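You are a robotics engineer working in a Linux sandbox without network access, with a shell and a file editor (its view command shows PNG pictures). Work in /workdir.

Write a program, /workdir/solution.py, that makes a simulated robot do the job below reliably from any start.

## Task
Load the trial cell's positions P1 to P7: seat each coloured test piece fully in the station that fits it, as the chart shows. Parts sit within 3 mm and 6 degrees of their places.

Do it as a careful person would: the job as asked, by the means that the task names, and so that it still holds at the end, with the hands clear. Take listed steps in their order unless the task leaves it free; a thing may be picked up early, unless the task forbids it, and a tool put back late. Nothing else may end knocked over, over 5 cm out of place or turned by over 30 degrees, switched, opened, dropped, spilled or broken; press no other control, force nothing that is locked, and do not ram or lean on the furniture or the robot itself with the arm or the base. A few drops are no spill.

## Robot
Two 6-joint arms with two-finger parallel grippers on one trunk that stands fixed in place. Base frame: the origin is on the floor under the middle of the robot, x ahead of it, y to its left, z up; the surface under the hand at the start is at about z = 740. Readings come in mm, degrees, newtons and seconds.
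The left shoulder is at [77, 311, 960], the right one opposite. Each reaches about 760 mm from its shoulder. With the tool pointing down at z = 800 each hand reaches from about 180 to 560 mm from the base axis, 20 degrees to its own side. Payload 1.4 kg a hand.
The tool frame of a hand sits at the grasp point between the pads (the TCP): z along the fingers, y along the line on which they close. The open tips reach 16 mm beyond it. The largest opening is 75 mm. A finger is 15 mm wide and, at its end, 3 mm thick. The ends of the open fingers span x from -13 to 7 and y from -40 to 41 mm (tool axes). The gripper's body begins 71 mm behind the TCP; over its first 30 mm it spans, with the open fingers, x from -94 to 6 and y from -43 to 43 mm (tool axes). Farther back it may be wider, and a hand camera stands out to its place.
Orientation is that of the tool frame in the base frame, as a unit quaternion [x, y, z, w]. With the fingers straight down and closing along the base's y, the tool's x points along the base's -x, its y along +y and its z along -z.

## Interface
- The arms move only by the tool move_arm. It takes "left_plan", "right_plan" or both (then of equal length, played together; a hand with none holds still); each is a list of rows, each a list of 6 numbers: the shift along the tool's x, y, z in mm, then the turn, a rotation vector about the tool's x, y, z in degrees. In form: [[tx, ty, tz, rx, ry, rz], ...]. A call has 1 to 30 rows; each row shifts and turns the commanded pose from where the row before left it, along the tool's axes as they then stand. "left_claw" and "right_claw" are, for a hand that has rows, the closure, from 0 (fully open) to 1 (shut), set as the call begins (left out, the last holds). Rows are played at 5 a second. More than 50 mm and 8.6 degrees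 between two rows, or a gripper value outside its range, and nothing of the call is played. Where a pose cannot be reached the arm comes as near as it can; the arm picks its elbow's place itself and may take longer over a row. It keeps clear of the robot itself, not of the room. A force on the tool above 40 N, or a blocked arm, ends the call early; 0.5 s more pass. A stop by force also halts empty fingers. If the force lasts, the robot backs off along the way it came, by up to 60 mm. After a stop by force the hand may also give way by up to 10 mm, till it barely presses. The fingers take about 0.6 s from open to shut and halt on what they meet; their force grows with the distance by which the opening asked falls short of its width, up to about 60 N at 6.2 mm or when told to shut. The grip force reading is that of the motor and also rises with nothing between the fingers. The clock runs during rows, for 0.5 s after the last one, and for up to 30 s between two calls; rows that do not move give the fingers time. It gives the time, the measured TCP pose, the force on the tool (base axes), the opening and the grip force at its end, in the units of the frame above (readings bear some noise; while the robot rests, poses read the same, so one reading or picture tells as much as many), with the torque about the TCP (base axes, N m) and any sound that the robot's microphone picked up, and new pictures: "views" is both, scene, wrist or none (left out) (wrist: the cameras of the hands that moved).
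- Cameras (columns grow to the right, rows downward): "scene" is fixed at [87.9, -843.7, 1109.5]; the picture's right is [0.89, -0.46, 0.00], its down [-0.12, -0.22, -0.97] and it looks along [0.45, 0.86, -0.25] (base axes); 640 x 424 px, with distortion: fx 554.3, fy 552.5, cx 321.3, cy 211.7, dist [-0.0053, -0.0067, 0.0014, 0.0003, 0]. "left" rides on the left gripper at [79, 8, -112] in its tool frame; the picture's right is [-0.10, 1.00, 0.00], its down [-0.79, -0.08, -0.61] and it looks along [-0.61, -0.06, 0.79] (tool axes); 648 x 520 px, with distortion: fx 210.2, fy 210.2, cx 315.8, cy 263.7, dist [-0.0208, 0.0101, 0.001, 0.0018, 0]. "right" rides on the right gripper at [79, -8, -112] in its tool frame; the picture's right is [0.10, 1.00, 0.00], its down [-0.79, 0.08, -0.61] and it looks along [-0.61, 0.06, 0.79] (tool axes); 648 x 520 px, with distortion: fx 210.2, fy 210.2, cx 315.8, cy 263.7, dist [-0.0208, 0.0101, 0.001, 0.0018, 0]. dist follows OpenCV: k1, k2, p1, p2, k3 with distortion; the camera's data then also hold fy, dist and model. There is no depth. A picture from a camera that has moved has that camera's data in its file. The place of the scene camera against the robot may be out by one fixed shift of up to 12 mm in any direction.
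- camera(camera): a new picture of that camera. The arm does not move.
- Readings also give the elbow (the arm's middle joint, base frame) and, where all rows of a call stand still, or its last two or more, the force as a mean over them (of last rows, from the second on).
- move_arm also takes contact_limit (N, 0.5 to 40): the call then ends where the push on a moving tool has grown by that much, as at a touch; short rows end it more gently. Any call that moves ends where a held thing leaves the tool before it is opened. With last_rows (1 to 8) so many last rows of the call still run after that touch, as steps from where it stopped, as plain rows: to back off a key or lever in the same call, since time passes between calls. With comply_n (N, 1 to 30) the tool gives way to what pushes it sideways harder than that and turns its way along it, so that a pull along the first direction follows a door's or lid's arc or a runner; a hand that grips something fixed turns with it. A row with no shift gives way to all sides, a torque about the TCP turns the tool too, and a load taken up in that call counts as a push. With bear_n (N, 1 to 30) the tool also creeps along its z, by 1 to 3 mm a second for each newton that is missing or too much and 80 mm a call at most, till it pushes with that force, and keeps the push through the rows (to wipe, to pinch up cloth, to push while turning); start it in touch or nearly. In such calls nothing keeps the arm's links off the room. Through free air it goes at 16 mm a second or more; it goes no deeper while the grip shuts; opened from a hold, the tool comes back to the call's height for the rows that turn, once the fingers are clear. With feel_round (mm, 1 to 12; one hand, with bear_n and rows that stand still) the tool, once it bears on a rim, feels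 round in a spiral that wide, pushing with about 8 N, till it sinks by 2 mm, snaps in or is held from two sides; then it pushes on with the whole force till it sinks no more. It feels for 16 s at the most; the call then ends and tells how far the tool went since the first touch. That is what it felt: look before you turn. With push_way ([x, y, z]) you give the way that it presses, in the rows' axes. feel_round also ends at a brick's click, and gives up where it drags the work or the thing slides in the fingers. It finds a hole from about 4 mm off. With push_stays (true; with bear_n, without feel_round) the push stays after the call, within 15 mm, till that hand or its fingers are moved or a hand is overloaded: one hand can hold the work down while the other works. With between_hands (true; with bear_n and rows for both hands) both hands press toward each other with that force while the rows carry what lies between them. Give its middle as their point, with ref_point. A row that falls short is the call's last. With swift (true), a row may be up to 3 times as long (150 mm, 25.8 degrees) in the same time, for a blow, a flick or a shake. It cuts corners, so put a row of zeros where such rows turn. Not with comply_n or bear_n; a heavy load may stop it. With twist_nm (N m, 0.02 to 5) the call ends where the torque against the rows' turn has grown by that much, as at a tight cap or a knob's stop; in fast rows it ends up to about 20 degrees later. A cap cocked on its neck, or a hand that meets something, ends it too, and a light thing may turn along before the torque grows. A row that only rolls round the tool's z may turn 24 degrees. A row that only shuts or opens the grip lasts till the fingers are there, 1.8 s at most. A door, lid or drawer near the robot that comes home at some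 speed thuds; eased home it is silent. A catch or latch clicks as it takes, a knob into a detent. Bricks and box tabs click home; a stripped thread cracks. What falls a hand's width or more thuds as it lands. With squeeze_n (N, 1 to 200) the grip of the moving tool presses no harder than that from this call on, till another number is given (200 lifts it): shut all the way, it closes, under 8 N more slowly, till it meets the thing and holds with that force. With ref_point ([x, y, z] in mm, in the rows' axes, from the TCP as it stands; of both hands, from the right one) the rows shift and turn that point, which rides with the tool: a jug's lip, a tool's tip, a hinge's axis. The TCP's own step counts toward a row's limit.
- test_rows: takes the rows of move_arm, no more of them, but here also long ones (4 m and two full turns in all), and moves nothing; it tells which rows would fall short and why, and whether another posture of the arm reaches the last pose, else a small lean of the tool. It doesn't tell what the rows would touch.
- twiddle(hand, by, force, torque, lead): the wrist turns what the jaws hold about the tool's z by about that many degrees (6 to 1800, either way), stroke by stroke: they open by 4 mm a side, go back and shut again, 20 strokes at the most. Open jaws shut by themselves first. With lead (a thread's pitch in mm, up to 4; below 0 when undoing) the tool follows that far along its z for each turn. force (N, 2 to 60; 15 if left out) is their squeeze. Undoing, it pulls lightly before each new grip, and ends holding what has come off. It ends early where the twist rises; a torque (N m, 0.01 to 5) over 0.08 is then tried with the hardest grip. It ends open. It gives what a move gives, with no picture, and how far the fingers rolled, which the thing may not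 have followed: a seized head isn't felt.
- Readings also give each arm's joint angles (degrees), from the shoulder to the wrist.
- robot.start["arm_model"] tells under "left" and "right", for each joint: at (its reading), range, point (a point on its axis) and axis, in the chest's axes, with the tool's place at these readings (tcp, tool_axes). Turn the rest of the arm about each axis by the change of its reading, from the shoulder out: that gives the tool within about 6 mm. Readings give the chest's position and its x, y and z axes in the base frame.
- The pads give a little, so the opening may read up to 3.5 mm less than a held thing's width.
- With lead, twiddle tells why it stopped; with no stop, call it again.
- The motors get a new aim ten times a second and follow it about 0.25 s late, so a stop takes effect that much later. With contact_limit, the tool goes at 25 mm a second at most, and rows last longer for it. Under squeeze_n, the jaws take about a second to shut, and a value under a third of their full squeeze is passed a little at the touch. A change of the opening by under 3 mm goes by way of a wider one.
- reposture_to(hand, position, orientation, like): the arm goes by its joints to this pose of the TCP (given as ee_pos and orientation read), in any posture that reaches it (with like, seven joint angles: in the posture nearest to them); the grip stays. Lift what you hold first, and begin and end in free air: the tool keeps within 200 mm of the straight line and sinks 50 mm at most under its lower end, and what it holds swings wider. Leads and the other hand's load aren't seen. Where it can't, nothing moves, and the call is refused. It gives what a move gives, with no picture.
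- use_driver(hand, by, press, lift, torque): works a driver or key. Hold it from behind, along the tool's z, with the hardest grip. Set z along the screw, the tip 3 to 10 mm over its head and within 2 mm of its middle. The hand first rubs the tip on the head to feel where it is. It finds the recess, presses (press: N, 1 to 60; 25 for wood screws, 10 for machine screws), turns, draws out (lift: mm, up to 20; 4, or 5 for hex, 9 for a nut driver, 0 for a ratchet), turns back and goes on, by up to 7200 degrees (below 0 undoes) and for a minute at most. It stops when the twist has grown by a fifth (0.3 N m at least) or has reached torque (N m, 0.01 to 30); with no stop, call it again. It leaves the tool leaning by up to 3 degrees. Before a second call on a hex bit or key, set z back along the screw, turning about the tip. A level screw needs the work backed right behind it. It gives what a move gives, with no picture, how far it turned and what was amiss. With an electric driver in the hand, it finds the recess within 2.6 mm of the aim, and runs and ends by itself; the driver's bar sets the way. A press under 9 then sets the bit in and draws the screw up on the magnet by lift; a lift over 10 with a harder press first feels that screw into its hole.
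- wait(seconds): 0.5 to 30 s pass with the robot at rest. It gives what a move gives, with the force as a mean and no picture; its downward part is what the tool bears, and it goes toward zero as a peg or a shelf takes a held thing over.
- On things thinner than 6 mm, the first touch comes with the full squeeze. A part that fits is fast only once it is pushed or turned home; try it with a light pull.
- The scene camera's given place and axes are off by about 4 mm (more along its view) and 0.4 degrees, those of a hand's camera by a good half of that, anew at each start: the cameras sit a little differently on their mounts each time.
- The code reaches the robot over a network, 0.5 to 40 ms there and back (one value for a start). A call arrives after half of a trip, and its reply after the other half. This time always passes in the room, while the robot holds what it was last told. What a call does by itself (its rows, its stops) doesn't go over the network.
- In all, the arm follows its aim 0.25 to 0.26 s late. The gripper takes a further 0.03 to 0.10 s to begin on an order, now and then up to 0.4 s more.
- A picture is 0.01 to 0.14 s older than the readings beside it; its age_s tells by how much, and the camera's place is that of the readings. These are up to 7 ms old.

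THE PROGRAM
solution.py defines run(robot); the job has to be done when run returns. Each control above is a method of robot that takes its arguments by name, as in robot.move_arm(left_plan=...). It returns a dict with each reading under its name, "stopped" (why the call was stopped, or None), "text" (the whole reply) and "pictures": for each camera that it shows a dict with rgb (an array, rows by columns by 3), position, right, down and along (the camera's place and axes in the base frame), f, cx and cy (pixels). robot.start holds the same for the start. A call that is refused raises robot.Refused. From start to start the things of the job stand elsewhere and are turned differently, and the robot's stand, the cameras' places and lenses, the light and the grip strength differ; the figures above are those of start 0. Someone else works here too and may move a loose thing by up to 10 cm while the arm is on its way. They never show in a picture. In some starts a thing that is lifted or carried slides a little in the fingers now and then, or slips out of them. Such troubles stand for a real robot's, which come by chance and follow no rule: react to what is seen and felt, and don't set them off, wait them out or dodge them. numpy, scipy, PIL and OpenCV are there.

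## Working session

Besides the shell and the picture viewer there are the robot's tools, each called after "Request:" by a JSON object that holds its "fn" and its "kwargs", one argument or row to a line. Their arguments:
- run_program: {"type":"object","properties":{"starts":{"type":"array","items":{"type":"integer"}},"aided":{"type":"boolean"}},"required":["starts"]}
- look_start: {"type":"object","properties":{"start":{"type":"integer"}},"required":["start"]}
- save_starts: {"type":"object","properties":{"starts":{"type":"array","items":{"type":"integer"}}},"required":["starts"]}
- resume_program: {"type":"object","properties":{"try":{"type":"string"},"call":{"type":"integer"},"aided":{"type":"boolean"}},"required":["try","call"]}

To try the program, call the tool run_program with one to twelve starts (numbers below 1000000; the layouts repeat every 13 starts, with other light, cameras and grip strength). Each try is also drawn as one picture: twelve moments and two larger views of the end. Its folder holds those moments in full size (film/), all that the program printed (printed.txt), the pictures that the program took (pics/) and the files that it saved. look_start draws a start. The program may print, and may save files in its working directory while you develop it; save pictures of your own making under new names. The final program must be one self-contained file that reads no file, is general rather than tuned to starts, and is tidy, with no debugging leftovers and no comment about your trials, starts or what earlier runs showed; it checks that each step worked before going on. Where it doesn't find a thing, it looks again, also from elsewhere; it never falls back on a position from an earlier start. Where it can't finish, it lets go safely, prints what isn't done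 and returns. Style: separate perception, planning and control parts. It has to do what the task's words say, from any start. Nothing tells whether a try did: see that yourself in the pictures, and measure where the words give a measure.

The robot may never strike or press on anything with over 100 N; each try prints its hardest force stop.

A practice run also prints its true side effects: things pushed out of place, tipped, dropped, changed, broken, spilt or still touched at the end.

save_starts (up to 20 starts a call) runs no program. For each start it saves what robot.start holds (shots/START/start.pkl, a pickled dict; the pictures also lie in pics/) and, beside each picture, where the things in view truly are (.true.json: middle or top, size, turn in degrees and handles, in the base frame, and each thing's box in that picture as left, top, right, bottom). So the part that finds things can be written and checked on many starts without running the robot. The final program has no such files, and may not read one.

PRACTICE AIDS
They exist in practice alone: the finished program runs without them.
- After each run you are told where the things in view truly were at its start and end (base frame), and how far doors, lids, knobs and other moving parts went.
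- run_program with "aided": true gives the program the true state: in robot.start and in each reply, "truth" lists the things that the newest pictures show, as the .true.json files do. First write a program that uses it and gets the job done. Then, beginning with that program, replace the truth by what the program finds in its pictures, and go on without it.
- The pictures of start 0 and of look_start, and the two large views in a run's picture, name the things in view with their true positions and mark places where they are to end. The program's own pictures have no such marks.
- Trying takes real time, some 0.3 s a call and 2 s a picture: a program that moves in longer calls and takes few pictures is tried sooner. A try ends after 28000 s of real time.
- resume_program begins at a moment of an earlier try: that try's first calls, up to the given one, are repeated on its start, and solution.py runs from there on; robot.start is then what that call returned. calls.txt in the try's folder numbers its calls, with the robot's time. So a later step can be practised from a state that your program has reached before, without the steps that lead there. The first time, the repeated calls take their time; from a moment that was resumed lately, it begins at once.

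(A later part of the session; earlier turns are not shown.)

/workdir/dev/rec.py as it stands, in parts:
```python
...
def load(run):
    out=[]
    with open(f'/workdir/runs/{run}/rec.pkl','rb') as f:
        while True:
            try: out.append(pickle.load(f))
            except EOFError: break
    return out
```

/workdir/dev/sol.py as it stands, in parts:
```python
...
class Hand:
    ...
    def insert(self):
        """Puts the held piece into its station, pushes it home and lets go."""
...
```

```bash
cd /workdir && cat src/50_control.py src/55_hand.py
```

```text
# ========================================================================================= control

STIFFNESS = np.array([1400., 1400., 1400., 700., 175., 175.])   # N mm per degree
FRICTION = np.array([.45, 1.47, .88, .93, .82, .78])  # how far a command must lead each joint to keep it going
SHAKE = np.array([1.22, 1.22, -1.25, 1.13, 1.22, 1.03])   # the lead that starts it, in parts of that
SHOULDER_ONLY, WRIST_ONLY = np.array([0, 1, 0, 0, 0, 0]), np.array([0, 0, 0, 1, 1, 1])
TAP_GAIN = np.array([1, 1, 1, .55, .4, .33])          # turn of a joint per degree by which a tap exceeds its friction
STILL = [0.] * 6


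def resampled(path, costs, parts):
    """Points at these fractions of a path, measured by the costs of its steps."""
    way = np.r_[0, np.cumsum(costs + 1e-9)]
    return np.stack([np.interp(parts * way[-1], way, column) for column in path.T], -1)


def joints_in(reply, hand):
    """The joint angles that best fit both the rounded angles and the noisy pose of a reply."""
    tool = shift(*reply[f"{hand}_ee_pos"])
    tool[:3, :3] = Rotation.from_quat(reply[f"{hand}_orientation"]).as_matrix()
    joints = np.delete(reply[f"{hand}_joint angles"], 2)
    miss, slopes = with_slopes(lambda trials: vector_of(inv(tool) @ tool_at(hand, trials)), joints)
    return joints - least_squares(slopes, miss, [.15] * 3 + [.07] * 3, [.03] * 6)


class Arm:
    """One soft arm, driven by its joint readings against the friction in its joints."""

    def __init__(self, robot, hand):
        self.robot, self.hand = robot, hand
        self.droop = np.array([0, .25, .3, 0, 0, 0])       # where the joints come to rest, from the command
        self.taps = np.tile([0, 0, 0, 1.3, 1.05, 1.], (2, 1))   # the least tap that turns each joint, either way
        self.weight, self.gripped = 0., None               # of the held piece, and the opening on it
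        self.read(robot.start)
        self.anchor()

    @property
    def lag(self):
        return np.clip(self.joints - self.command, -2 * FRICTION, 2 * FRICTION)

    @property
    def has_lost(self):
        return self.gripped is not None and self.opening < self.gripped / 2

    def bend(self, joints, force):
        """How far the joints give under a force on the tool (N, base axes)."""
        slopes = with_slopes(lambda trials: tool_at(self.hand, trials)[..., :3, 3], joints)[1]
        return np.degrees(force @ slopes) / STIFFNESS

    def friction(self, joints):
        """The joints' friction, which grows with the load on them."""
        loads = np.insert(np.ones(joints.shape[:-1] + (4,)), [1, 1], gravity_levers(self.hand, joints)[..., :2], axis=-1)
        return FRICTION * np.maximum(loads, .6) + .17 * np.abs(self.bend(joints, self.weight * UP))

    def rest_command(self, joints):
        """The command under which the joints stand at these angles with no help from friction."""
        return joints - self.droop - self.bend(joints, -self.weight * UP)

    # ---- talking to the robot

    def read(self, reply):
        self.joints, self.opening = joints_in(reply, self.hand), reply[f"{self.hand}_gripper_width"]
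        self.reply = reply

    def anchor(self):
        """Sets the commanded pose, which the robot does not tell, to a known one."""
        turn = np.round(self.reply[f"{self.hand}_orientation"], 2)
        self.commanded, self.anchored = shift(*self.reply[f"{self.hand}_ee_pos"]), True
        self.commanded[:3, :3] = Rotation.from_quat(turn).as_matrix()
        self.command = joints_for(self.hand, self.commanded)
        self.read(self.robot.reposture_to(hand=self.hand, position=self.commanded[:3, 3].tolist(),
                                          orientation=turn.tolist(), like=self.reply[f"{self.hand}_joint angles"]))

    def send(self, rows, **options):
        for first in range(0, len(rows), 30):
            self.read(self.robot.move_arm(**{f"{self.hand}_plan": rows[first:first + 30]}, **options))
            dbg("sent", self)
            if self.reply["stopped"]:
                self.command, self.commanded, self.anchored = self.joints, tool_at(self.hand, self.joints), False
                raise Mishap(f"the {self.hand} arm was stopped: {self.reply['stopped']}")
        if self.has_lost:
            raise Mishap(f"the {self.hand} hand has lost its piece")

    def play(self, commands):
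        """Sends joint commands, one a row. The robot keeps two decimals of a row, so these are summed."""
        commands = np.clip(commands, JOINT_RANGE[0] - [0, 0, 4, 0, 0, 0], JOINT_RANGE[1])
        rows = []
        for aim in tool_at(self.hand, commands):
            start = self.commanded
            change = vector_of(inv(start) @ aim)
            count = int(max(norm(change[:3]) / 49, norm(change[3:]) / 8.4)) + 1
            for part in range(1, count + 1):
                rows.append(vector_of(inv(self.commanded) @ start @ pose_of(change * part / count)).round(2).tolist())
                self.commanded = self.commanded @ pose_of(rows[-1])
        self.command = commands[-1]
        self.send(rows)

    # ---- moving against friction

    def follow(self, path, speed=1.):
        """Goes along a joint path, with the commands leading by what friction takes."""
        steps = np.diff(tool_at(self.hand, path)[:, :3, 3], axis=0)
        costs = np.maximum(norm(steps, axis=1) / 30, norm(np.diff(path, axis=0), axis=1) / 5.5) / speed
        count = int(costs.sum()) + 4
        pace = np.minimum(np.minimum(np.arange(count) + 1, np.arange(count)[::-1] + .5), 3)
        aims = resampled(path, costs, np.r_[0, np.cumsum(pace)] / pace.sum())
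        ways = np.clip(np.diff(aims, axis=0) / (.03 * pace[:, None]), -1, 1)
        commands = self.rest_command(aims[1:]) + ways * self.friction(aims[1:])
        self.play(np.vstack([commands, commands[-1]]))
        dbg("follow", self, path, ways[-1])

    def shake(self, joints, strengths, force=0 * UP):
        """Stays at these joint angles, or presses from them, with a shake that frees the joints from friction."""
        beats = np.r_[strengths * (-1) ** (np.arange(len(strengths)) // 2), 0]
        self.play(self.rest_command(joints) + self.bend(joints, force) + beats[:, None] * SHAKE * self.friction(joints))
        dbg("shake", self, joints, strengths, force)

    def settle(self, joints):
        """Comes to rest at these joint angles, in free air."""
        self.shake(joints, np.linspace(1.25, .55, 12))
        self.droop += .25 * np.clip(self.joints - joints, -.6, .6)

    def tap(self, change):
        """Turns the wrist joints a little by one short pulse, and learns how hard a pulse must be."""
        change = np.clip(change, -.6, .6) * WRIST_ONLY * (np.abs(change) > .05)
        way, before, rest = np.sign(change), self.joints, self.rest_command(self.joints)
        which = (way > 0).astype(int), np.arange(6)
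        self.play(np.array([rest + way * self.taps[which] + change / TAP_GAIN, rest + change]))
        dbg("tap", self, change, self.taps[which], before)
        self.taps[which] += np.clip(.6 * way * (before + change - self.joints) / TAP_GAIN, -.4, .4)

    def swing(self, angle):
        """Turns the shoulder alone, slowly; friction holds the other joints as they are."""
        aims = self.joints + np.linspace(0, angle, int(abs(angle) / .35) + 3)[:, None] * SHOULDER_ONLY
        self.play(self.rest_command(aims) + np.sign(angle) * self.friction(aims) * SHOULDER_ONLY)
        dbg("swing", self, angle, aims[0])

    def relax(self):
        """Stops pressing, without moving."""
        self.play(self.rest_command(self.joints[None]))

    def open(self, opening):
        self.weight, self.gripped = 0., None
        self.send([STILL], **{f"{self.hand}_claw": 1 - min(opening / FULL_OPENING, 1)})

    def grip(self):
        self.send([STILL], **{f"{self.hand}_claw": 1.})

    def picture(self):
        return self.robot.camera(camera=self.hand)["pictures"][self.hand]


class Hand:
    """An arm that works in the cell's frame, guided by its camera."""

    def __init__(self, arm, observer, planner):
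        self.name, self.arm, self.observer, self.planner = arm.hand, arm, observer, planner
        self.calibration = observer.calibration
        self.trim = np.zeros(6)     # what the last picture showed the calibration to be off by, here
        self.piece = None           # the piece in the jaws
        self.grasp = None           # its pose in the tool when it was taken or last slid
        self.held = None            # and in the last picture
        self.jaws = FULL_OPENING    # the opening with which it was taken

    @property
    def tool(self):
        return self.tool_for(self.arm.joints)

    def tool_for(self, joints):
        return self.calibration.tool(self.name, joints + self.trim, self.arm.lag)

    def readings_for(self, tool):
        joints = self.calibration.readings_for(self.name, tool) - self.trim
        if joint_room(joints).min() < -1:
            raise Mishap(f"the {self.name} hand cannot reach its aim")
        return joints

    def look(self, touching=False):
        """Takes a picture; measures in it where the hand is and how its piece sits in the jaws."""
        view = self.observer.hand_view(self.name, self.arm.picture(), self.piece, self.held, not touching)
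        seen = joints_for(self.name, self.calibration.cell @ view.pose @ inv(self.observer.mounts[self.name]))
        known = self.arm.joints + self.calibration.joint_error(self.name, self.arm.joints, self.arm.lag)
        self.trim = np.nan_to_num(seen - known)
        if self.piece is not None:
            self.held, slid = self.observer.held_pose(view, self.name, self.piece, self.grasp)
            self.grasp = self.held if slid else self.grasp
        return view

    # ---- coarse moves

    def travel_to_joints(self, joints, margin=TRAVEL_CLEARANCE):
        self.trim = np.zeros(6)
        if np.abs(joints - self.arm.joints).max() > 2:
            self.arm.follow(self.planner.route(self.name, self.arm.joints, joints, self.arm.opening, self.piece,
                                               self.held, margin))

    def travel(self, tool, margin=TRAVEL_CLEARANCE):
        self.travel_to_joints(self.calibration.readings_for(self.name, tool), margin)

    def park(self):
        self.travel_to_joints(PARKED)

    def stride(self, tool):
        """Goes straight to a pose, to a few millimetres."""
        self.arm.follow(self.readings_for(line_between(self.tool, tool)), .5)

    def withdraw(self, distance, upward=UP):
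        """Draws the hand straight back, as far as the arm allows."""
        path = self.calibration.readings_for(self.name, line_between(self.tool, moved(self.tool, distance * upward)))
        path = path[:1 + np.cumprod(joint_room(path[1:]) > 0).sum()] - self.trim
        if len(path) > 1:
            self.arm.follow(path, .5)

    # ---- fine moves. The shoulder swings a spot on the tool along an arc, and taps on the wrist shift that arc.

    def miss(self, aim, spot, joints=None):
        """Shift and turn of the tool from its aim, at a spot and in its axes; the spot's z is the way up."""
        return vector_of(inv(spot) @ self.tool_for(self.arm.joints if joints is None else joints) @ inv(aim) @ spot)

    def arc(self, aim, spot):
        """The change of shoulder and wrist that leads to the aim, and how far the shoulder alone would miss it."""
        miss, slopes = with_slopes(partial(self.miss, aim, spot), self.arm.joints)
        joints = self.arm.joints - SHOULDER_ONLY * miss[Z] / slopes[Z, 1]
        miss, slopes = with_slopes(partial(self.miss, aim, spot), joints)
        change = least_squares(slopes, -miss, (.2, .2, .2, 2, 2, 2), (0, 30, 0, 3, 3, .7))
        return joints + change - self.arm.joints, miss - slopes[:, 1] * miss[Z] / slopes[Z, 1]

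    def tap_in(self, aim, spot, slack):
        for _ in range(10):
            change, miss = self.arc(aim, spot)
            if norm(miss[:2]) < slack:
                return
            self.arm.tap(change)

    def nudge(self, aim, across, along):
        """Corrects the hand's place in free air till it is this near to its aim, across and along the way up."""
        spot, extra = shift(*aim[:3, 3]), 0.
        for _ in range(4):
            self.tap_in(aim, spot, across)
            if abs(self.miss(aim, spot)[Z]) < along:
                return
            angle = self.arc(aim, spot)[0][1]
            extra = extra * (extra * angle > 0) + min(.15 * np.sign(angle), 0)
            self.arm.swing(angle + extra)
            extra += .2 * np.sign(angle)

    # ---- picking

    def sight(self, piece):
        """Looks at the piece that the hand is about to take; its pose."""
        last, sighting = self.observer.places[piece], self.observer.track(self.look(), piece)
        if sighting is None:
            raise Mishap(f"the {piece.name} is no longer where it was")
        sighting.pose = piece.like(sighting.pose, last)
        self.observer.note(piece, sighting)
        if norm(sighting.pose[:3, 3] - last[:3, 3]) > 12 or norm(vector_of(inv(last) @ sighting.pose)[3:]) > 15:
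            raise Mishap(f"the {piece.name} has moved")
        return sighting.pose

    def reach(self, piece, plan):
        """Comes down round a piece from the hover over it; returns the piece's pose in the tool."""
        pose = self.observer.places[piece]
        relative, upward = inv(pose) @ plan.tool, way_out(plan.tool, plan.upward)
        top = (carry(pose, piece.shape.corners) - plan.tool[:3, 3]) @ upward
        for height, across, along in ((top.max() + FINGER_TIP + 8, 2., 6.), (0, 1., 2.2)):
            self.stride(moved(pose @ relative, (height + 2) * upward))
            for _ in range(3):
                self.nudge(moved(pose @ relative, height * upward), across, along)
                pose = self.sight(piece)
                aim = moved(pose @ relative, height * upward)
                miss = self.miss(aim, shift(*aim[:3, 3]))
                dbg("pick", piece, height, miss)
                if norm(miss[:2]) < across + along / 2 + .5 and abs(miss[Z]) < along + .8:
                    break
        return inv(self.tool) @ pose

    def pick(self, piece, plan):
        before = self.reach(piece, plan)
        self.jaws = plan.pinch.opening
        self.arm.grip()
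        dbg("gripped", self, piece, plan, before)
        if not .6 * plan.pinch.width < self.arm.opening < plan.pinch.width + 6:
            raise Mishap(f"the jaws did not close on the {piece.name}")
        self.piece, self.arm.gripped, self.arm.weight = piece, self.arm.opening, piece.weight
        self.grasp = self.held = squared_up(piece, before, plan.pinch)
        self.observer.forget(piece)
        self.withdraw(HOVER, plan.upward)
        self.look()

    # ---- placing

    def come_over(self, goal, height, upward):
        """Carries the piece over its goal; returns the like pose that suits the way it is held."""
        for _ in range(3):
            pose = self.planner.plan_placing(self.name, self.piece, self.held, self.jaws, goal)
            if pose is None:
                raise Mishap(f"the {self.piece.name} cannot be placed as it is held")
            planned = self.held
            self.travel(moved(pose, height * upward) @ inv(planned))
            self.look()
            slide = vector_of(self.held @ inv(planned))
            if norm(slide[:3]) < 3 and norm(slide[3:]) < 4:
                break
        return pose

    def line_up(self, pose, spot, slack):
        """Holds the piece a little over a pose, on the arc along which the shoulder will bring it there."""
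        for _ in range(3):
            aim = pose @ inv(self.held)
            joints = self.readings_for(aim)
            slopes = with_slopes(partial(self.miss, aim, spot), joints)[1]
            joints = joints + SHOULDER_ONLY * MOUTH_GAP / slopes[Z, 1]
            if norm(self.tool_for(joints)[:3, 3] - self.tool[:3, 3]) > 8:
                self.stride(self.tool_for(joints))
            self.arm.settle(joints)
            for _ in range(4):
                self.look()
                aim = pose @ inv(self.held)
                miss, gap = self.arc(aim, spot)[1], self.miss(aim, spot)[Z]
                dbg("line_up", self, np.r_[miss[:2], gap, miss[3:]])
                if norm(miss[:2]) > 6 or norm(miss[3:]) > 2 + slack or not 3 < gap < 3 * MOUTH_GAP:
                    break
                if norm(miss[:2]) < slack + .4:
                    return
                self.tap_in(aim, spot, slack)

    def lower(self, pose, spot):
        """Swings the piece down to a pose, or till it touches."""
        aim = pose @ inv(self.held)
        for beyond in (3, 5):
            if self.miss(aim, spot)[Z] > 1.5:
                miss, slopes = with_slopes(partial(self.miss, aim, spot), self.arm.joints)
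                self.arm.swing(-(miss[Z] + beyond) / slopes[Z, 1])
        dbg("lowered", self, self.miss(aim, spot))

    def press(self, pose, spot, force):
        """Pushes the piece toward a pose, shaking it; returns how far over that it ends."""
        aim, upward = pose @ inv(self.held), spot[:3, Z]
        height = max(self.miss(aim, spot)[Z] - 4, 0)
        self.arm.shake(self.readings_for(moved(aim, height * upward)), np.r_[.5, .5, np.full(8, 1.)],
                       -force * self.calibration.cell[:3, :3] @ upward)
        dbg("pressed", self, self.miss(aim, spot))
        return self.miss(aim, spot)[Z]

    def let_go(self, upward):
        self.observer.places[self.piece] = self.tool @ self.held
        self.arm.weight = 0.
        self.arm.relax()
        self.arm.open(self.jaws)
        self.piece = self.grasp = self.held = None
        self.withdraw(HOVER, way_out(self.tool, upward))

    def put_down(self, goal):
        """Stands the held piece on the table."""
        pose = self.come_over(goal, HOVER, UP)
        spot = shift(*pose[:2, 3], floor_under(*pose[:2, 3]))
        self.line_up(pose, spot, 2.)
        self.lower(pose, spot)
        self.press(pose, spot, 1.5)
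        self.let_go(UP)

    def insert(self):
        """Puts the held piece into its station, pushes it home and lets go."""
        piece = self.piece
        seat = self.come_over(None, piece.stroke + 30, piece.axis)
        foot = piece.seat @ shift(z=piece.shape.corners[:, Z].min())
        depth = (piece.stroke - 1) * piece.axis
        sight = way_across((self.tool @ self.observer.mounts[self.name])[:3, 3] - foot[:3, 3], piece.axis)
        for along, across in ((0, 0), (0, 0), (1.8, 0), (-1.8, 0), (0, 1.5), (0, -1.5), (3.4, 0), (-3.4, 0)):
            offset = along * sight + across * np.cross(piece.axis, sight)
            self.line_up(moved(seat, depth + offset), moved(foot, depth + offset), .45)
            self.lower(moved(seat, depth + offset), moved(foot, depth + offset))
            height = np.inf
            for force in (2, 3, 4, 6, 8):
                before, height = height, self.press(moved(seat, offset), moved(foot, offset), force)
                if height < .7 or (before - height < .5 and not 2.5 < height < piece.stroke - 4):
                    break
            self.look(touching=True)
            dbg("inside", self, self.miss(seat @ inv(self.held), foot))
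            if self.miss(seat @ inv(self.held), foot)[Z] < piece.stroke / 2:
                return self.let_go(piece.axis)
            self.withdraw(piece.stroke + MOUTH_GAP - height, piece.axis)
        raise Mishap(f"the {piece.name} does not go into its station")

    def back_off(self):
        """After a mishap: draws the hand into free air, with its piece if it still has it."""
        if self.piece is not None and self.arm.has_lost:
            self.observer.hints[self.piece] = (self.tool @ self.held)[:3, 3]
            self.piece = self.grasp = self.held = self.arm.gripped = None
            self.arm.weight = 0.
        elif self.piece is None and self.arm.opening < self.jaws - 5:
            self.arm.open(self.jaws)
        if self.tool[Z, 3] < 170:
            self.withdraw(HOVER, way_out(self.tool, UP) if self.piece is None else UP)
        if not self.arm.anchored:
            self.arm.anchor()
```

```bash
cd /workdir && cat src/60_job.py dev/hooks.py dev/sm.py dev/rec.py dev/vw.py dev/build.py
```

```text
# ============================================================================================= job

SEATED = 2.2    # height over its seat up to which a piece counts as home


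class Job:
    def __init__(self, robot):
        self.robot = robot
        arms = {hand: Arm(robot, hand) for hand in SIDES}
        self.observer = Observer(robot.start, arms)
        self.places = self.observer.places
        self.planner = Planner(self.observer.calibration, self.places)
        self.hands = {hand: Hand(arm, self.observer, self.planner) for hand, arm in arms.items()}

    def seated(self, piece):
        return piece in self.places and piece.in_station(self.places[piece]) and piece.off_seat(self.places[piece])[Z] < SEATED

    @property
    def loose(self):
        return [piece for piece in PIECES if not self.seated(piece)]

    def use(self, name):
        """Hands the work to one arm; the other one goes out of its way."""
        self.hands[other_hand(name)].park()
        return self.hands[name]

    def scene_view(self):
        return self.observer.scene_view(self.robot.camera(camera="scene")["pictures"]["scene"])

    def look_at(self, name, target, distance, turn=0., lean=20.):
        """A view of a point from one hand, or None if the arm cannot get one."""
        tool = self.planner.viewpoint(name, target, distance, turn, lean)
        if tool is None:
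            return None
        hand = self.use(name)
        hand.travel(tool, 50.)
        hand.arm.open(FULL_OPENING)
        return hand.look()

    def look_near(self, target, distance, turn=0.):
        """A view of a point from the nearest hand that can get one, or None."""
        views = (self.look_at(name, target, distance, turn) for name in self.planner.nearest_first(target))
        return next(filter(None, views), None)

    def survey(self):
        """Finds the cell, calibrates each arm on it and notes where the pieces stand."""
        pictures = self.robot.start["pictures"]
        self.observer.guess_cell([self.observer.view(name, picture) for name, picture in pictures.items()])
        for name in SIDES:
            self.observer.hand_view(name, pictures[name])
        for name, side in SIDES.items():
            for target, turn, lean in (((110, 0, 0), 0, 35), ((-40, 150 * side, 0), 50 * side, 10),
                                       ((30, 330 * side, 0), -40 * side, 25)):
                view = self.look_at(name, target, 220, turn, lean)
                if view and self.observer.knows(name):
                    self.observer.take_note(view, PIECES, anywhere=True)
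        self.planner.hands = [name for name in SIDES if self.observer.knows(name)]
        dbg("surveyed", self)

    def views_for(self, piece):
        """Views in which a lost piece may show: where it was last, then the whole table."""
        hint = self.observer.hints.get(piece)
        places = [] if hint is None else [((*hint[:2], 0), 120, turn) for turn in (0, 45, -45)]
        places += [((x, y, 0), 200, 0) for y in (0, 250, -250, 480, -480) for x in (30, -180)]
        for count, (target, distance, turn) in enumerate(places):
            view = self.look_near(target, distance, turn)
            if view:
                yield view
            if count == 0:
                yield self.scene_view()

    def search(self, piece):
        for view in self.views_for(piece):
            if not self.observer.check_station(view, piece):
                self.observer.take_note(view, [piece], anywhere=True)
            if piece in self.places:
                return
        raise Mishap(f"the {piece.name} is nowhere to be seen")

    def neighbours(self, piece):
        """The other loose pieces near a piece, the nearest first."""
        gaps = {other: norm(self.places[other][:3, 3] - self.places[piece][:3, 3])
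                for other in self.loose if other in self.places and other is not piece}
        return [other for other in sorted(gaps, key=gaps.get) if gaps[other] < 200]

    def scout(self, piece):
        """Takes a closer look at the pieces round a piece, if any was seen only from afar."""
        sightings = self.observer.sightings
        for other in self.neighbours(piece):
            if other in sightings and sightings[other].grain > 1.35:
                view = self.look_near(self.places[other][:3, 3], 110)
                if view:
                    self.observer.take_note(view, [piece, *self.neighbours(piece)])

    def approach(self, piece, planning):
        """Brings a hand over a piece, wherever that has got to meanwhile; returns the plan for it."""
        plan = planning(piece)
        for _ in range(6):
            if plan is None:
                raise Mishap(f"no grip reaches the {piece.name}")
            dbg("plan", self, piece, plan)
            hand, planned = self.use(plan.hand), self.places[piece]
            hand.travel(moved(plan.tool, HOVER * way_out(plan.tool, plan.upward)))
            hand.arm.open(plan.pinch.opening)
            view = hand.look()
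            self.observer.take_note(view, self.neighbours(piece))
            sighting = self.observer.spot(view, piece) or self.observer.track(view, piece)
            if sighting is None:
                self.observer.forget(piece)
                raise Mishap(f"the {piece.name} is not where it was")
            self.observer.note(piece, sighting)
            change = sighting.pose @ inv(piece.like(planned, sighting.pose))
            adapted = change @ plan.tool
            if norm(adapted[:3, 3] - plan.tool[:3, 3]) < 10 and norm(vector_of(change)[3:]) < 8:
                plan.tool = adapted
                if self.planner.still_good(plan, piece):
                    return plan
            plan = planning(piece)
        raise Mishap(f"the {piece.name} does not stay put")

    def transfer(self, piece, planning):
        """One pick and place, with a look at where the piece has ended."""
        plan = self.approach(piece, planning)
        hand = self.hands[plan.hand]
        hand.pick(piece, plan)
        if plan.goal is None:
            hand.insert()
            self.observer.forget(piece)
            self.observer.check_station(hand.look(), piece)
        else:
            hand.put_down(plan.goal)
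            self.observer.take_note(hand.look(), [piece])

    def recover(self):
        """Gets both hands free; a piece that is still held is set down on the table."""
        for hand in self.hands.values():
            for _ in range(4):
                try:
                    hand.back_off()
                    if hand.piece is not None:
                        hand.put_down(self.planner.plan_rest(hand.name, hand.piece, hand.held, hand.jaws))
                    break
                except (Mishap, self.robot.Refused) as mishap:
                    dbg("MISHAP in recovery", mishap)
                    print(mishap)

    def load(self, piece):
        for _ in range(6):
            try:
                if piece not in self.places:
                    self.search(piece)
                if self.seated(piece):
                    return
                self.scout(piece)
                blocker = self.planner.blocker_of(piece, self.planner.plan_transfer(piece), self.neighbours(piece))
                if blocker:
                    dbg("NOTE blocker", blocker.name)
                    self.transfer(blocker, self.planner.plan_shift)
                else:
                    self.transfer(piece, self.planner.plan_transfer)
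            except (Mishap, self.robot.Refused) as mishap:
                dbg("MISHAP", mishap)
                print(mishap)
                self.recover()

    def inspect(self):
        """Looks over the loaded stations once more, and forgets the pieces that are not seen in them."""
        doubtful = [piece for piece in PIECES if self.seated(piece)]
        for piece in doubtful[1::3]:
            view = self.look_near(piece.seat[:3, 3], 130) if piece in doubtful else None
            if view:
                doubtful = [other for other in doubtful if view.grain(other.seat) > 1.4
                            or not self.observer.check_station(view, other)]
        for piece in doubtful:
            self.observer.forget(piece)

    def run(self):
        self.survey()
        for piece in PIECES:
            self.load(piece)
        self.inspect()
        for piece in self.loose:
            self.load(piece)
        for hand in self.hands.values():
            hand.park()
        print("Not seated:", [piece.name for piece in self.loose])


def run(robot):
    dbg("start", robot)
    Job(robot).run()
import os,pickle,time,atexit,traceback
cv2.setNumThreads(1)
np.set_printoptions(precision=1,suppress=True,linewidth=170)
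_S=dict(t=0,n=0,log=[],views=0,robot=None)
def _out(*a):
    with open('log.txt','a') as f: print(f"{_S['t']:6.1f}",*a,file=f)
def _rec(*a):
    with open('rec.pkl','ab') as f: pickle.dump((_S['t'],)+a,f)
def _crop(view,piece,pose,tag):
    """pose: piece in cell"""
    uv=view.project(pose[None,:3,3])[0];r=int(np.clip(55*view.focal[0]/max(norm(pose[:3,3]-view.pose[:3,3]),60),25,90))
    k=300/(2*r);M=np.array([[k,0,150-k*uv[0]],[0,k,150-k*uv[1]]])
    im=cv2.warpAffine(view.image,M,(300,300),flags=cv2.INTER_CUBIC).clip(0,255);im=(255*(im/255)**.7).astype(np.uint8)
    for shape,P,col in((CELL,EYE,(0,255,255)),(piece.shape,pose,(0,255,0) if piece.hue!=135 else (255,0,0))):
        pts=shape.edges_seen_from((inv(P)@view.pose)[:3,3])[0];loc=carry(inv(view.pose)@P,pts);ok=view.shows(loc)
        for s in list(view.robot)+([x.placed(inv(view.pose)@pose) for x in piece.shape.solids] if shape is CELL else []): ok&=~s.hides(np.zeros(3),loc)
        for p in view.pixels(loc[ok])*k+M[:,2]:
            if np.abs(p).max()<400: cv2.circle(im,tuple((p*8).astype(int)),4,col,-1,cv2.LINE_AA,3)
    cv2.putText(im,f"{_S['views']} {tag}",(3,14),0,.45,(255,255,0));os.makedirs('dbg',exist_ok=True)
    _S['n']+=1;cv2.imwrite(f"dbg/{_S['n']:03d}_v{_S['views']}_{tag.split()[0]}_{piece.name.split()[-1]}.jpg",im[...,::-1])
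def _truth(piece):
    for t in _S.get('truth') or []:
        if t['name'].split()[-1]==piece.name.split()[-1]: return f"T{t['centre']} y{t['yaw']} t{t['tilt']}"
    return ''
def dbg(kind,*a):
    if kind=='start':
        r=_S['robot']=a[0]
        if 'truth' in r.start:
            cam=r.camera
            def camera(**k):
                rep=cam(**k);_S['truth']=rep.get('truth');return rep
            try: r.camera=camera
            except Exception as e: _out('nohook',e)
        return
    if _S['robot'] is None: return
    if kind=='sent':
        arm=a[0];_S['t']=arm.reply['t']
        _rec('sent',arm.hand,arm.joints,arm.command,arm.reply[arm.hand+'_wrist_force'],arm.reply[arm.hand+'_moment'],arm.weight,arm.opening)
        if arm.reply['stopped']: _out('STOP',arm.reply['text'][:400])
    elif kind=='mount': _out('mount',vector_of(a[0].change),round(a[0].quality,2))
    elif kind=='view':
        ob,hand,view,fit,exp,pic=a;_S['views']+=1;arm=ob.arms[hand]
        _out(f"v{_S['views']} {hand[0]} q{fit.quality:.2f} n{fit.count}",vector_of(fit.change),'' if view.registered else 'UNREG')
        _rec('view',_S['views'],hand,{**{k:v for k,v in pic.items() if k!='rgb'},'png':cv2.imencode('.png',pic['rgb'])[1]},ob.whites[hand],exp@inv(fit.change) if view.registered else exp,fit.information,view.registered,ob.mounts[hand],arm.joints,arm.command,arm.opening,{p.name:v for p,v in ob.places.items()},ob.calibration.values)
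    elif kind=='spot':
        view,piece,s=a
        if s is not None and s.grain<1.1: _crop(view,piece,s.pose,f'spot {s.score:.2f}');_out('  spot',piece.name,f'{s.score:.2f}',vector_of(s.pose));_rec('spot',_S['views'],piece.name,s.pose,s.score)
    elif kind=='track':
        view,piece,s=a;_crop(view,piece,s.pose,f'track {s.score:.2f}');_out('  track',piece.name,f'{s.score:.2f}',vector_of(s.pose),_truth(piece));_rec('track',_S['views'],piece.name,s.pose,s.score)
    elif kind=='held':
        ob,view,hand,piece,g,q,change,slid=a;held=change@g;P=view.pose@inv(ob.mounts[hand])@held
        _crop(view,piece,P,f'held {q:.2f}');_out(f'  held q{q:.2f} chg',vector_of(change),'SLID' if slid else '',P[:3,3],_truth(piece));_rec('held',_S['views'],piece.name,held,g,q,slid,_S.get('truth'))
    elif kind=='station':
        view,piece,pose,fit=a;_crop(view,piece,pose,f'station {fit.quality:.2f}');_out('  STATION',piece.name,f'q{fit.quality:.2f} n{fit.count}',vector_of(inv(piece.seat)@pose),_truth(piece));_rec('station',_S['views'],piece.name,pose,fit.quality)
    elif kind=='follow':
        arm,aim,ways=a;_rec('follow',arm.hand,aim,ways,arm.joints,arm.command,arm.weight,arm.gripped)
    elif kind=='shake':
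        arm,q,st,f=a;_rec('shake',arm.hand,q,st,f,arm.joints,arm.command,arm.weight,arm.droop.copy())
    elif kind=='tap':
        arm,ch,tp,bf=a;_rec('tap',arm.hand,ch,tp,bf,arm.joints,arm.command)
    elif kind=='swing':
        arm,an,bf=a;_rec('swing',arm.hand,an,bf,arm.joints,arm.command,arm.weight)
    elif kind=='pick': _out('  pick',a[0].name,f'h{a[1]:.0f}',a[2])
    elif kind=='gripped':
        hand,piece,plan,before=a;_out('GRIP',piece.name,hand.arm.opening,'want',plan.pinch.width,'at',before[:3,3]);_rec('gripped',piece.name,before,hand.arm.opening)
    elif kind in('line_up','inside','lowered','pressed'): _out(' ',kind,a[1],'F',a[0].arm.reply[a[0].name+'_wrist_force']);_rec(kind,a[0].piece.name,a[1])
    elif kind=='plan':
        job,piece,plan=a;_out('PLAN',piece.name,plan.hand,f'lean {np.degrees(np.arccos(-plan.tool[2,2])):.0f} w{plan.pinch.width:.0f} c{plan.cost:.1f}',plan.tool[:3,3],'->',None if plan.goal is None else plan.goal[:3,3])
    elif kind=='surveyed':
        j=a[0];c=j.observer.calibration;_out('cell',c.values[:6],'L',c.values[6:15],'R',c.values[21:30])
        for p,s in j.observer.sightings.items(): _out('  ',p.name,(c.cell@s.pose)[:3,3],f'{s.score:.2f} {s.grain:.1f}')
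    else: _out(kind,*a)
"""condensed log: python3 dev/sm.py 014 [start]"""
import sys,glob,re,numpy as np
def nums(l): return [float(x) for x in re.search(r'\[([^\]]*)\]',l).group(1).replace(',',' ').split()]
for d in sorted(glob.glob(f'/workdir/runs/{sys.argv[1]}_start{sys.argv[2] if len(sys.argv)>2 else "*"}')):
    print('==',d.split('/')[-1]);cur=''
    for l in open(d+'/log.txt'):
        w=l.split()
        if len(w)<2: continue
        k=w[1]
        if k=='PLAN':
            if cur: print(cur)
            cur=f"{float(w[0]):4.0f} {w[3]} {w[4][0]} l{w[6]} {w[7]} {w[8]}"+('' if l.strip().endswith('None') else ' RELAY')+' '
        elif k=='pick': cur+='p' if 'h0' in l else 'h'
        elif k=='GRIP': cur+=f' G{w[4]} '
        elif k=='held':
            if 'SLID' in l: cur+='[slid %s]'%' '.join('%.0f'%x for x in nums(l))
            elif float(w[2][1:])<.6: cur+='?'
        elif k=='line_up': cur+='u'
        elif k=='lowered': cur+=' L%.0f'%nums(l)[2]
        elif k=='pressed': cur+=' %.0f'%nums(l)[2]
        elif k=='inside': cur+=' in(%.1f %.1f %.1f) '%tuple(nums(l)[:3])
        elif k=='STATION': cur+=f' S{w[4]}(%.1f %.1f %.1f)'%tuple(nums(l)[:3])
        elif k in('MISHAP','STOP','NOTE'): cur+=f'\n   !!{l.strip()[:150]}\n     '
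        elif 'UNREG' in l: cur+='~'
    print(cur);print(open(d+'/printed.txt').read()[-300:] if glob.glob(d+'/printed.txt') else 'running')
import pickle,numpy as np
np.set_printoptions(precision=2,suppress=True,linewidth=170)
def load(run):
    out=[]
    with open(f'/workdir/runs/{run}/rec.pkl','rb') as f:
        while True:
            try: out.append(pickle.load(f))
            except EOFError: break
    return out
"""python3 dev/vw.py RUN n1 n2 .. -> v/g.png : whole pictures of these views with the cell's edges"""
import sys; sys.path.insert(0,'/workdir/dev')
from rec import *; import sol; from sol import *
def views(run):
    out={}
    for r in load(run):
        if r[1]=='view':
            _,_,n,h,pic,wh,pose,info,reg,mount,q,c,op,pl,vals=r
            out[n]=dict(t=r[0],hand=h,pic=pic,white=wh,pose=pose,reg=reg,mount=mount,q=q,c=c,op=op,places={p:pl[p.name] for p in PIECES if p.name in pl},vals=vals)
    return out
def make(d):
    pic=dict(d['pic']);pic['rgb']=cv2.imdecode(pic['png'],1);v=View(pic,d['white']);v.pose=d['pose'];v.registered=d['reg']
    v.robot=[s.placed(inv(d['mount'])) for s in hand_solids(d['op'])];return v
def draw(v,shapes,k=1):
    im=(255*(v.image.clip(0,255)/255)**.7).astype(np.uint8);im=cv2.resize(im,None,fx=k,fy=k,interpolation=cv2.INTER_CUBIC)
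    for shape,P,col in shapes:
        pts=shape.edges_seen_from((inv(P)@v.pose)[:3,3])[0];loc=carry(inv(v.pose)@P,pts);ok=v.shows(loc)
        for s in v.robot: ok&=~s.hides(np.zeros(3),loc)
        for p in (v.pixels(loc[ok])+.5)*k-.5: cv2.circle(im,tuple((p*8).astype(int)),3,col,-1,cv2.LINE_AA,3)
    return im
if __name__=='__main__':
    V=views(sys.argv[1]);ims=[]
    for n in map(int,sys.argv[2:]):
        v=make(V[n]);ims.append(draw(v,[(CELL,EYE,(0,255,255))]+[(p.shape,P,(0,255,0)) for p,P in V[n]['places'].items()]))
    while len(ims)%2 and len(ims)>1: ims.append(ims[0]*0)
    cv2.imwrite('/workdir/v/g.png',(np.vstack([np.hstack(ims[k:k+2]) for k in range(0,len(ims),2)]))[...,::-1])
"""python3 dev/build.py [final] : src/*.py -> solution.py (dev: with hooks) and dev/sol.py"""
import glob,sys,re
src=''.join(open(f).read() for f in sorted(glob.glob('/workdir/src/*.py')))
dev=src+'\n\n'+open('/workdir/dev/hooks.py').read()
open('/workdir/dev/sol.py','w').write(dev)
if 'final' in sys.argv: open('/workdir/solution.py','w').write(''.join(l for l in src.splitlines(True) if not l.strip().startswith('dbg(')))
elif 'dev' in sys.argv: open('/workdir/solution.py','w').write(dev)
```

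```bash
cd /workdir && export OPENBLAS_NUM_THREADS=1 && python3 dev/sm.py 015 0 | cut -c1-330 | head -40; python3 dev/sm.py 015 1 | cut -c1-400
```

```text
== 015_start0
~~~
  74 slug l l20 w34 c0.6 hp G32.5 [slid 2 -0 -1 -0 -2 0]uu L-1 13 6 0 in(0.4 -0.2 0.1)  Sq0.76(0.1 0.0 -0.6)
 137 block r l60 w28 c4.6 hp G27.4 ~u[slid -1 0 2 -0 -0 0]uu L-35 5 -0 in(4.0 -0.0 1.7)  Sq0.56(0.1 -0.0 0.2) Sq0.63(0.0 -0.1 1.5)
 210 bush r l35 w34 c0.8 
   !!241.7 STOP t: 241.7
     
   !!241.7 MISHAP the right arm was stopped: stopped in row 2 (right hand): the force on the tool passed its limit at 40 N (the readings are from after the
     
 244 bush r l35 w34 c0.9 
 249 bush r l35 w34 c0.7 h~p G33.0 ~uuu L-1 18 3 -0[slid -1 -0 2 0 2 -0] in(0.2 -0.3 -0.8)  Sq0.79(0.1 -0.2 0.1)
 311 plug l l30 w26 c0.9 
   !!354.4 MISHAP the yellow plug is no longer where it was
     
 358 plug l l30 w26 c0.9 
 363 plug l l30 w26 c1.0 h~
   !!441.3 MISHAP the yellow plug is no longer where it was
     
 443 plug l l30 w26 c0.9 
   !!444.6 STOP t: 444.6
     
   !!444.6 MISHAP the left arm was stopped: stopped in row 3 (left hand): the arm was blocked; the commanded pose is now the measured one
     
 445 plug l l30 w26 c0.9 
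   !!451.6 STOP t: 451.6
     
   !!451.6 MISHAP the left arm was stopped: stopped in row 1 (left hand): the arm was blocked (hand on something outside); the commanded pose is now the me
     
 452 plug l l30 w26 c0.9 
   !!457.5 STOP t: 457.5
     
   !!457.5 MISHAP the left arm was stopped: stopped in row 1 (left hand): the force on the tool passed its limit at 40 N (the readings are from after the s
     
 458 plug l l30 w26 c0.9 
   !!463.5 STOP t: 463.5
     
   !!463.5 MISHAP the left arm was stopped: stopped in row 1 (left hand): the force on the tool passed its limit at 40 N (the readings are from after the s
     
 464 shaft l l15 w30 c4.6 
   !!495.9 STOP t: 495.9
== 015_start1
  65 slug l l30 w34 c0.9 hp G31.9 uu L-2 8 -1 in(0.2 0.0 0.0)  Sq0.90(-0.0 0.2 -0.6)
 106 block r l65 w28 c8.5 hp G27.4 u[slid -0 0 -1 -0 -0 0]uu[slid -2 0 2 -0 0 0]u~[slid 2 -0 -2 0 -0 -0]u~uuu L1 22 21 3 0 in(3.5 0.2 0.8)  Sq0.64(0.1 0.0 -0.1)
 194 bush r l40 w34 c1.0 ~~h~p G33.0 u L-3 18 4 0[slid 1 0 -0 0 -1 -0] in(0.1 0.1 0.5)  Sq0.74(0.1 -0.3 0.1)
 248 plug l l45 w26 c1.6 hp G25.4 
   !!274.8 STOP t: 274.8
     
   !!274.8 MISHAP the left arm was stopped: stopped in row 10 (left hand): the held thing left the tool; the commanded pose is now the measured one
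      Sq0.47(-0.2 0.3 6.3)
 282 plug l l50 w30 c18.8 RELAY hp G28.7 uu L1 2
 332 plug r l30 w26 c0.9 
   !!398.9 MISHAP the yellow plug is no longer where it was
     
 409 plug r l30 w26 c0.9 h~h
   !!539.4 STOP t: 539.4
     
   !!539.4 MISHAP the right arm was stopped: stopped in row 17 (right hand): the arm was blocked (hand on something outside); the commanded pose is now the
     
 540 plug r l30 w26 c0.9 h~p G25.2 [slid 4 -0 2 -0 -3 -0]
   !!566.0 MISHAP the yellow plug cannot be placed as it is held
     ~u~u L0 1
 592 plug r l30 w26 c0.9 h~p G25.6 [slid 1 -0 -1 -1 -2 -1]uuuuu[slid 1 -0 -2 0 1 -0]u L0 18 17 18 in(1.3 -4.5 18.2) uuuu[slid -1 0 1 -0 -1 -0]uu L-1 5 -1 in(0.4 -0.9 -0.1)  Sq0.93(-0.1 0.0 -0.6)
 716 shaft l l30 w30 c5.1 hp G29.1 uuuuu L1 9 1 in(-0.6 -0.3 0.3)  Sq0.91(-0.4 0.4 -0.1)
 794 key l l60 w46 c21.2 RELAY hp G45.2 [slid 3 0 1 -0 0 0]
   !!830.5 STOP t: 830.5
     
   !!830.5 MISHAP the left arm was stopped: stopped in row 13 (left hand): the held thing left the tool; the commanded pose is now the measured one
      Sq0.45(-0.0 0.0 7.5)
 835 key l l60 w16 c14.8 RELAY 
   !!838.7 STOP t: 838.7
     
   !!838.7 MISHAP the left arm was stopped: stopped in row 13 (left hand): the force on the tool passed its limit at 40 N (the readings are from after the 
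     
 841 key l l60 w16 c14.8 RELAY 
   !!844.3 STOP t: 844.3
     
   !!844.3 MISHAP the left arm was stopped: stopped in row 8 (left hand): the force on the tool passed its limit at 40 N (the readings are from after the s
     
 847 key l l60 w16 c14.8 RELAY hp G15.4 
   !!878.0 STOP t: 878.0
     
   !!878.0 MISHAP the left arm was stopped: stopped in row 11 (left hand): the held thing left the tool; the commanded pose is now the measured one
      Sq0.28(-0.0 0.0 6.2)
 895 key r l60 w44 c4.6 h
   !!938.8 MISHAP the purple key has moved
     
 942 key r l60 w44 c5.0 ~
 946 key r l60 w44 c4.5 h
   !!1033.5 STOP t: 1033.5
     
   !!1033.5 MISHAP the right arm was stopped: stopped in row 6 (right hand): the arm was blocked (hand on something outside); the commanded pose is now the
     
1036 link r l25 w24 c2.7 
1042 link r l25 w24 c2.8 h
   !!1162.6 STOP t: 1162.6
     
   !!1162.6 MISHAP the right arm was stopped: stopped in row 2 (right hand): the force on the tool passed its limit at 40 N (the readings are from after th
     
1163 link r l25 w24 c2.9 
    axis = tuple(normalize_axis_index(ax, ndim, argname) for ax in axis)
                 ~~~~~~~~~~~~~~~~~~~~^^^^^^^^^^^^^^^^^^^
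numpy.exceptions.AxisError: source: axis -1 is out of bounds for array of dimension 0
```

```bash
cd /workdir && awk '$1>=209 && $1<=250' runs/015_start0/log.txt | cut -c1-200; echo; awk '$1>=310 && $1<=446' runs/015_start0/log.txt | cut -c1-200
```

```text
 209.6 v32 l q0.81 n1969 [ 1.5  0.3  2.1 -0.1  0.4  0. ] 
 209.6   STATION blue block q0.63 n115 [ 0.  -0.1  1.5  0.7  0.6 -0.4] T[658.0, 110.0, 837.0] y-60.0 t0
 209.6 PLAN green bush right lean 35 w34 c0.8 [  -1.4 -433.3   16.5] -> None
 221.6 v33 r q0.88 n282 [-2.3  0.2  0.5  0.4 -0.4 -0.2] 
 221.6   spot green bush 0.85 [  -1.  -435.9    8.5    0.4    0.1   22.6]
 241.7 STOP t: 241.7
 241.7 MISHAP the right arm was stopped: stopped in row 2 (right hand): the force on the tool passed its limit at 40 N (the readings are from after the stop); the commanded pose is now the measured on
 244.0 PLAN green bush right lean 35 w34 c0.9 [  -2.5 -435.4   15.3] -> None
 249.2 v34 r q0.90 n225 [ 0.1  0.5  1.4 -0.   0.  -0.1] 
 249.2   spot green bush 0.86 [   7.7 -454.6    9.9    0.1    0.1  -10. ]
 249.2 PLAN green bush right lean 35 w34 c0.7 [   6.3 -453.9   16.8] -> None

 311.1 v44 r q0.73 n1504 [ 1.1  0.3  1.   0.3  0.1 -0.1] 
 311.1   STATION green bush q0.79 n168 [ 0.1 -0.2  0.1  1.  -0.3  0.1] T[562.0, 55.0, 798.0] y106.0 t0
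 311.1 PLAN yellow plug left lean 30 w26 c0.9 [-181.   240.1   32.3] -> None
 325.1 v45 l q0.72 n1685 [-1.6 -0.6  2.2  0.1  0.3  0.2] 
 325.1   spot yellow plug 0.88 [-178.8  240.5   16.     0.    -0.1    0.2]
 354.4 v46 l q0.74 n984 [ 2.7  0.7  0.4  0.1  0.2 -0.1] 
 354.4   track yellow plug 0.03 [-179.   240.4   16.     0.    -0.1    0.2] T[377.0, 280.0, 768.0] y-152.0 t0
 354.4 MISHAP the yellow plug is no longer where it was
 358.0 PLAN yellow plug left lean 30 w26 c0.9 [-180.6  240.5   33. ] -> None
 362.6 v47 l q0.73 n1733 [-1.5 -0.5  0.9 -0.1  0.2  0.2] 
 362.6   spot yellow plug 0.86 [-184.1  281.4   15.9   -0.    -0.    27.7]
 362.6 PLAN yellow plug left lean 30 w26 c1.0 [-185.5  282.3   32.9] -> None
 367.6 v48 l q0.72 n826 [ 0.8  0.4 -1.3 -0.   0.2 -0.1] 
 367.6   spot yellow plug 0.81 [-184.5  280.6   18.3    0.1    0.3   27.2]
 392.0 v49 l q0.71 n1417 [ 1.7 -0.3 -1.5 -0.1 -0.  -0.3] 
 392.0   track yellow plug 0.85 [-185.3  280.1   15.6   -0.1   -0.    28.2] T[376.0, 280.0, 768.0] y-152.0 t0
 392.0   pick yellow plug h35 [107.   55.6   5.4  -6.2  -1.4  -1.3]
 441.3 v50 l q0.18 n1887 [-1.6 23.8 -9.2 -0.2  0.8  4. ] UNREG
 441.3   track yellow plug 0.00 [-185.3  280.1   15.6   -0.1   -0.    28.2] T[376.0, 280.0, 768.0] y-152.0 t0
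 441.3 MISHAP the yellow plug is no longer where it was
 442.6 PLAN yellow plug left lean 30 w26 c0.9 [-186.7  281.1   32.6] -> None
 444.6 STOP t: 444.6
 444.6 MISHAP the left arm was stopped: stopped in row 3 (left hand): the arm was blocked; the commanded pose is now the measured one
 444.6 PLAN yellow plug left lean 30 w26 c0.9 [-186.7  281.1   32.6] -> None
```

```bash
cd /workdir && cat > dev/tl.py <<'E'
"""python3 dev/tl.py RUN t0 t1 : timeline of arm primitives"""
import sys; sys.path.insert(0,'/workdir/dev')
from rec import *
np.set_printoptions(precision=1,suppress=True,linewidth=200)
t0,t1=map(float,sys.argv[2:4])
for r in load(sys.argv[1]):
    if t0<=r[0]<=t1:
        k=r[1]
        if k=='sent': last=r
        if k=='follow': print(f'{r[0]:6.1f} follow',r[2][0],'aim',r[3][-1],'miss',r[5]-r[3][-1])
        if k=='swing': print(f'{r[0]:6.1f} swing {r[3]:.2f}',r[4],'got',r[5]-r[4],'F',last[5])
        if k=='tap': print(f'{r[0]:6.1f} tap',r[3][3:].round(2),'got',(r[6]-r[5]).round(2),'taps',r[4][3:])
        if k=='shake': print(f'{r[0]:6.1f} shake',r[3],'miss',r[6]-r[3],'F',last[5])
        if k=='view': print(f'{r[0]:6.1f} view',r[2])
E
OPENBLAS_NUM_THREADS=1 python3 dev/tl.py 015_start0 310 356
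```

```text
 311.1 follow r aim [36.4 60.9 43.1 37.9 92.4  6.2] miss [-0.  -0.  -0.3 -0.2  0.  -0.1]
 311.1 view 44
 319.1 follow r aim [-33.   6.  93.  81.  90. -32.] miss [ 0.1  0.  -0.2  0.1  0.1  0.1]
 324.2 follow l aim [ 12.8   8.8 132.9  12.6  99.   10. ] miss [-1.6  2.5 -1.1 -1.9  0.1 -1.7]
 325.1 view 45
 327.2 follow l aim [ 13.   12.  134.4   7.6  99.    9.1] miss [-1.6  2.7 -1.4 -1.5 -0.  -0.8]
 328.1 tap [ 0.6 -0.6  0.1] got [-1.2  1.7 -0.5  0.1 -0.7 -0.5] taps [1.5 1.1 1. ]
 329.0 tap [ 0.6 -0.6  0.1] got [-1.2  1.5 -0.2 -0.1 -0.5 -0.5] taps [1.9 0.9 1.4]
 329.9 tap [ 0.6 -0.6  0.1] got [-1.3  1.6 -0.6  0.1 -0.8 -0.5] taps [2.3 1.1 1.8]
 330.8 tap [ 0.6 -0.6  0.1] got [-1.3  1.5 -0.9  0.1 -0.6 -0.5] taps [2.7 0.8 2.2]
 332.0 tap [ 0.6 -0.6  0.1] got [-1.3  1.4 -0.9  0.5 -0.4 -0.7] taps [3.1 0.8 2.6]
 332.9 tap [ 0.6 -0.6  0.2] got [-1.2  1.3 -0.9  0.4 -0.6 -0.3] taps [3.2 1.  3. ]
 333.8 tap [ 0.6 -0.6  0.2] got [-1.2  1.4 -1.   0.5 -0.6  0.1] taps [3.4 1.1 3.4]
 334.7 tap [ 0.6 -0.6  0.1] got [-1.1  1.4 -1.2  0.6 -0.4 -0.2] taps [3.5 1.1 3.6]
 335.6 tap [ 0.6 -0.6  0.1] got [-1.1  1.4 -1.5  1.1 -0.4 -0.1] taps [3.5 1.4 4. ]
 336.6 tap [ 0.6 -0.6  0.1] got [-1.1  1.3 -1.4  0.9 -0.6 -0.1] taps [3.1 1.6 4.3]
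 345.0 swing -12.06 [ -0.6  29.2 123.9  10.3  93.4   5. ] got [-1.  -9.6 -1.4 -0.8  0.4 -0.7] F [1.5, -0.1, -3.2]
 345.9 tap [ 0.6 -0.6  0.1] got [-0.7  1.2 -1.1  1.  -0.5  0.3] taps [2.8 1.7 4.6]
 346.8 tap [ 0.6 -0.6  0. ] got [-0.7  1.1 -1.1  0.5 -0.4 -0.4] taps [2.4 1.8 1. ]
 347.9 tap [ 0.6 -0.6  0. ] got [-0.6  1.2 -1.5  0.8 -0.4 -0.5] taps [2.5 2.1 1. ]
 348.9 tap [ 0.6 -0.6  0.1] got [-0.7  1.2 -1.5  0.8 -0.6  0.3] taps [2.3 2.4 4.3]
 349.8 tap [ 0.6 -0.6 -0. ] got [-0.4  1.1 -1.4  0.5 -0.4 -0.3] taps [2.1 2.4 1. ]
 350.7 tap [ 0.6 -0.6 -0. ] got [-0.5  1.  -1.2  0.6 -0.7 -0.3] taps [2.2 2.7 1. ]
 351.6 tap [ 0.6 -0.6 -0. ] got [-0.6  1.1 -1.6  0.9 -0.5 -0.2] taps [2.1 2.6 1. ]
 352.5 tap [ 0.6 -0.6 -0.1] got [-0.5  0.9 -1.3  0.6 -0.6 -0.6] taps [1.8 2.7 1. ]
 353.5 tap [ 0.6 -0.6 -0. ] got [-0.5  0.9 -1.3  0.8 -0.6 -0.3] taps [1.8 2.7 0.6]
 354.4 tap [ 0.6 -0.6 -0.1] got [-0.4  0.9 -1.5  0.7 -0.4 -0.4] taps [1.6 2.7 0.6]
 354.4 view 46
```

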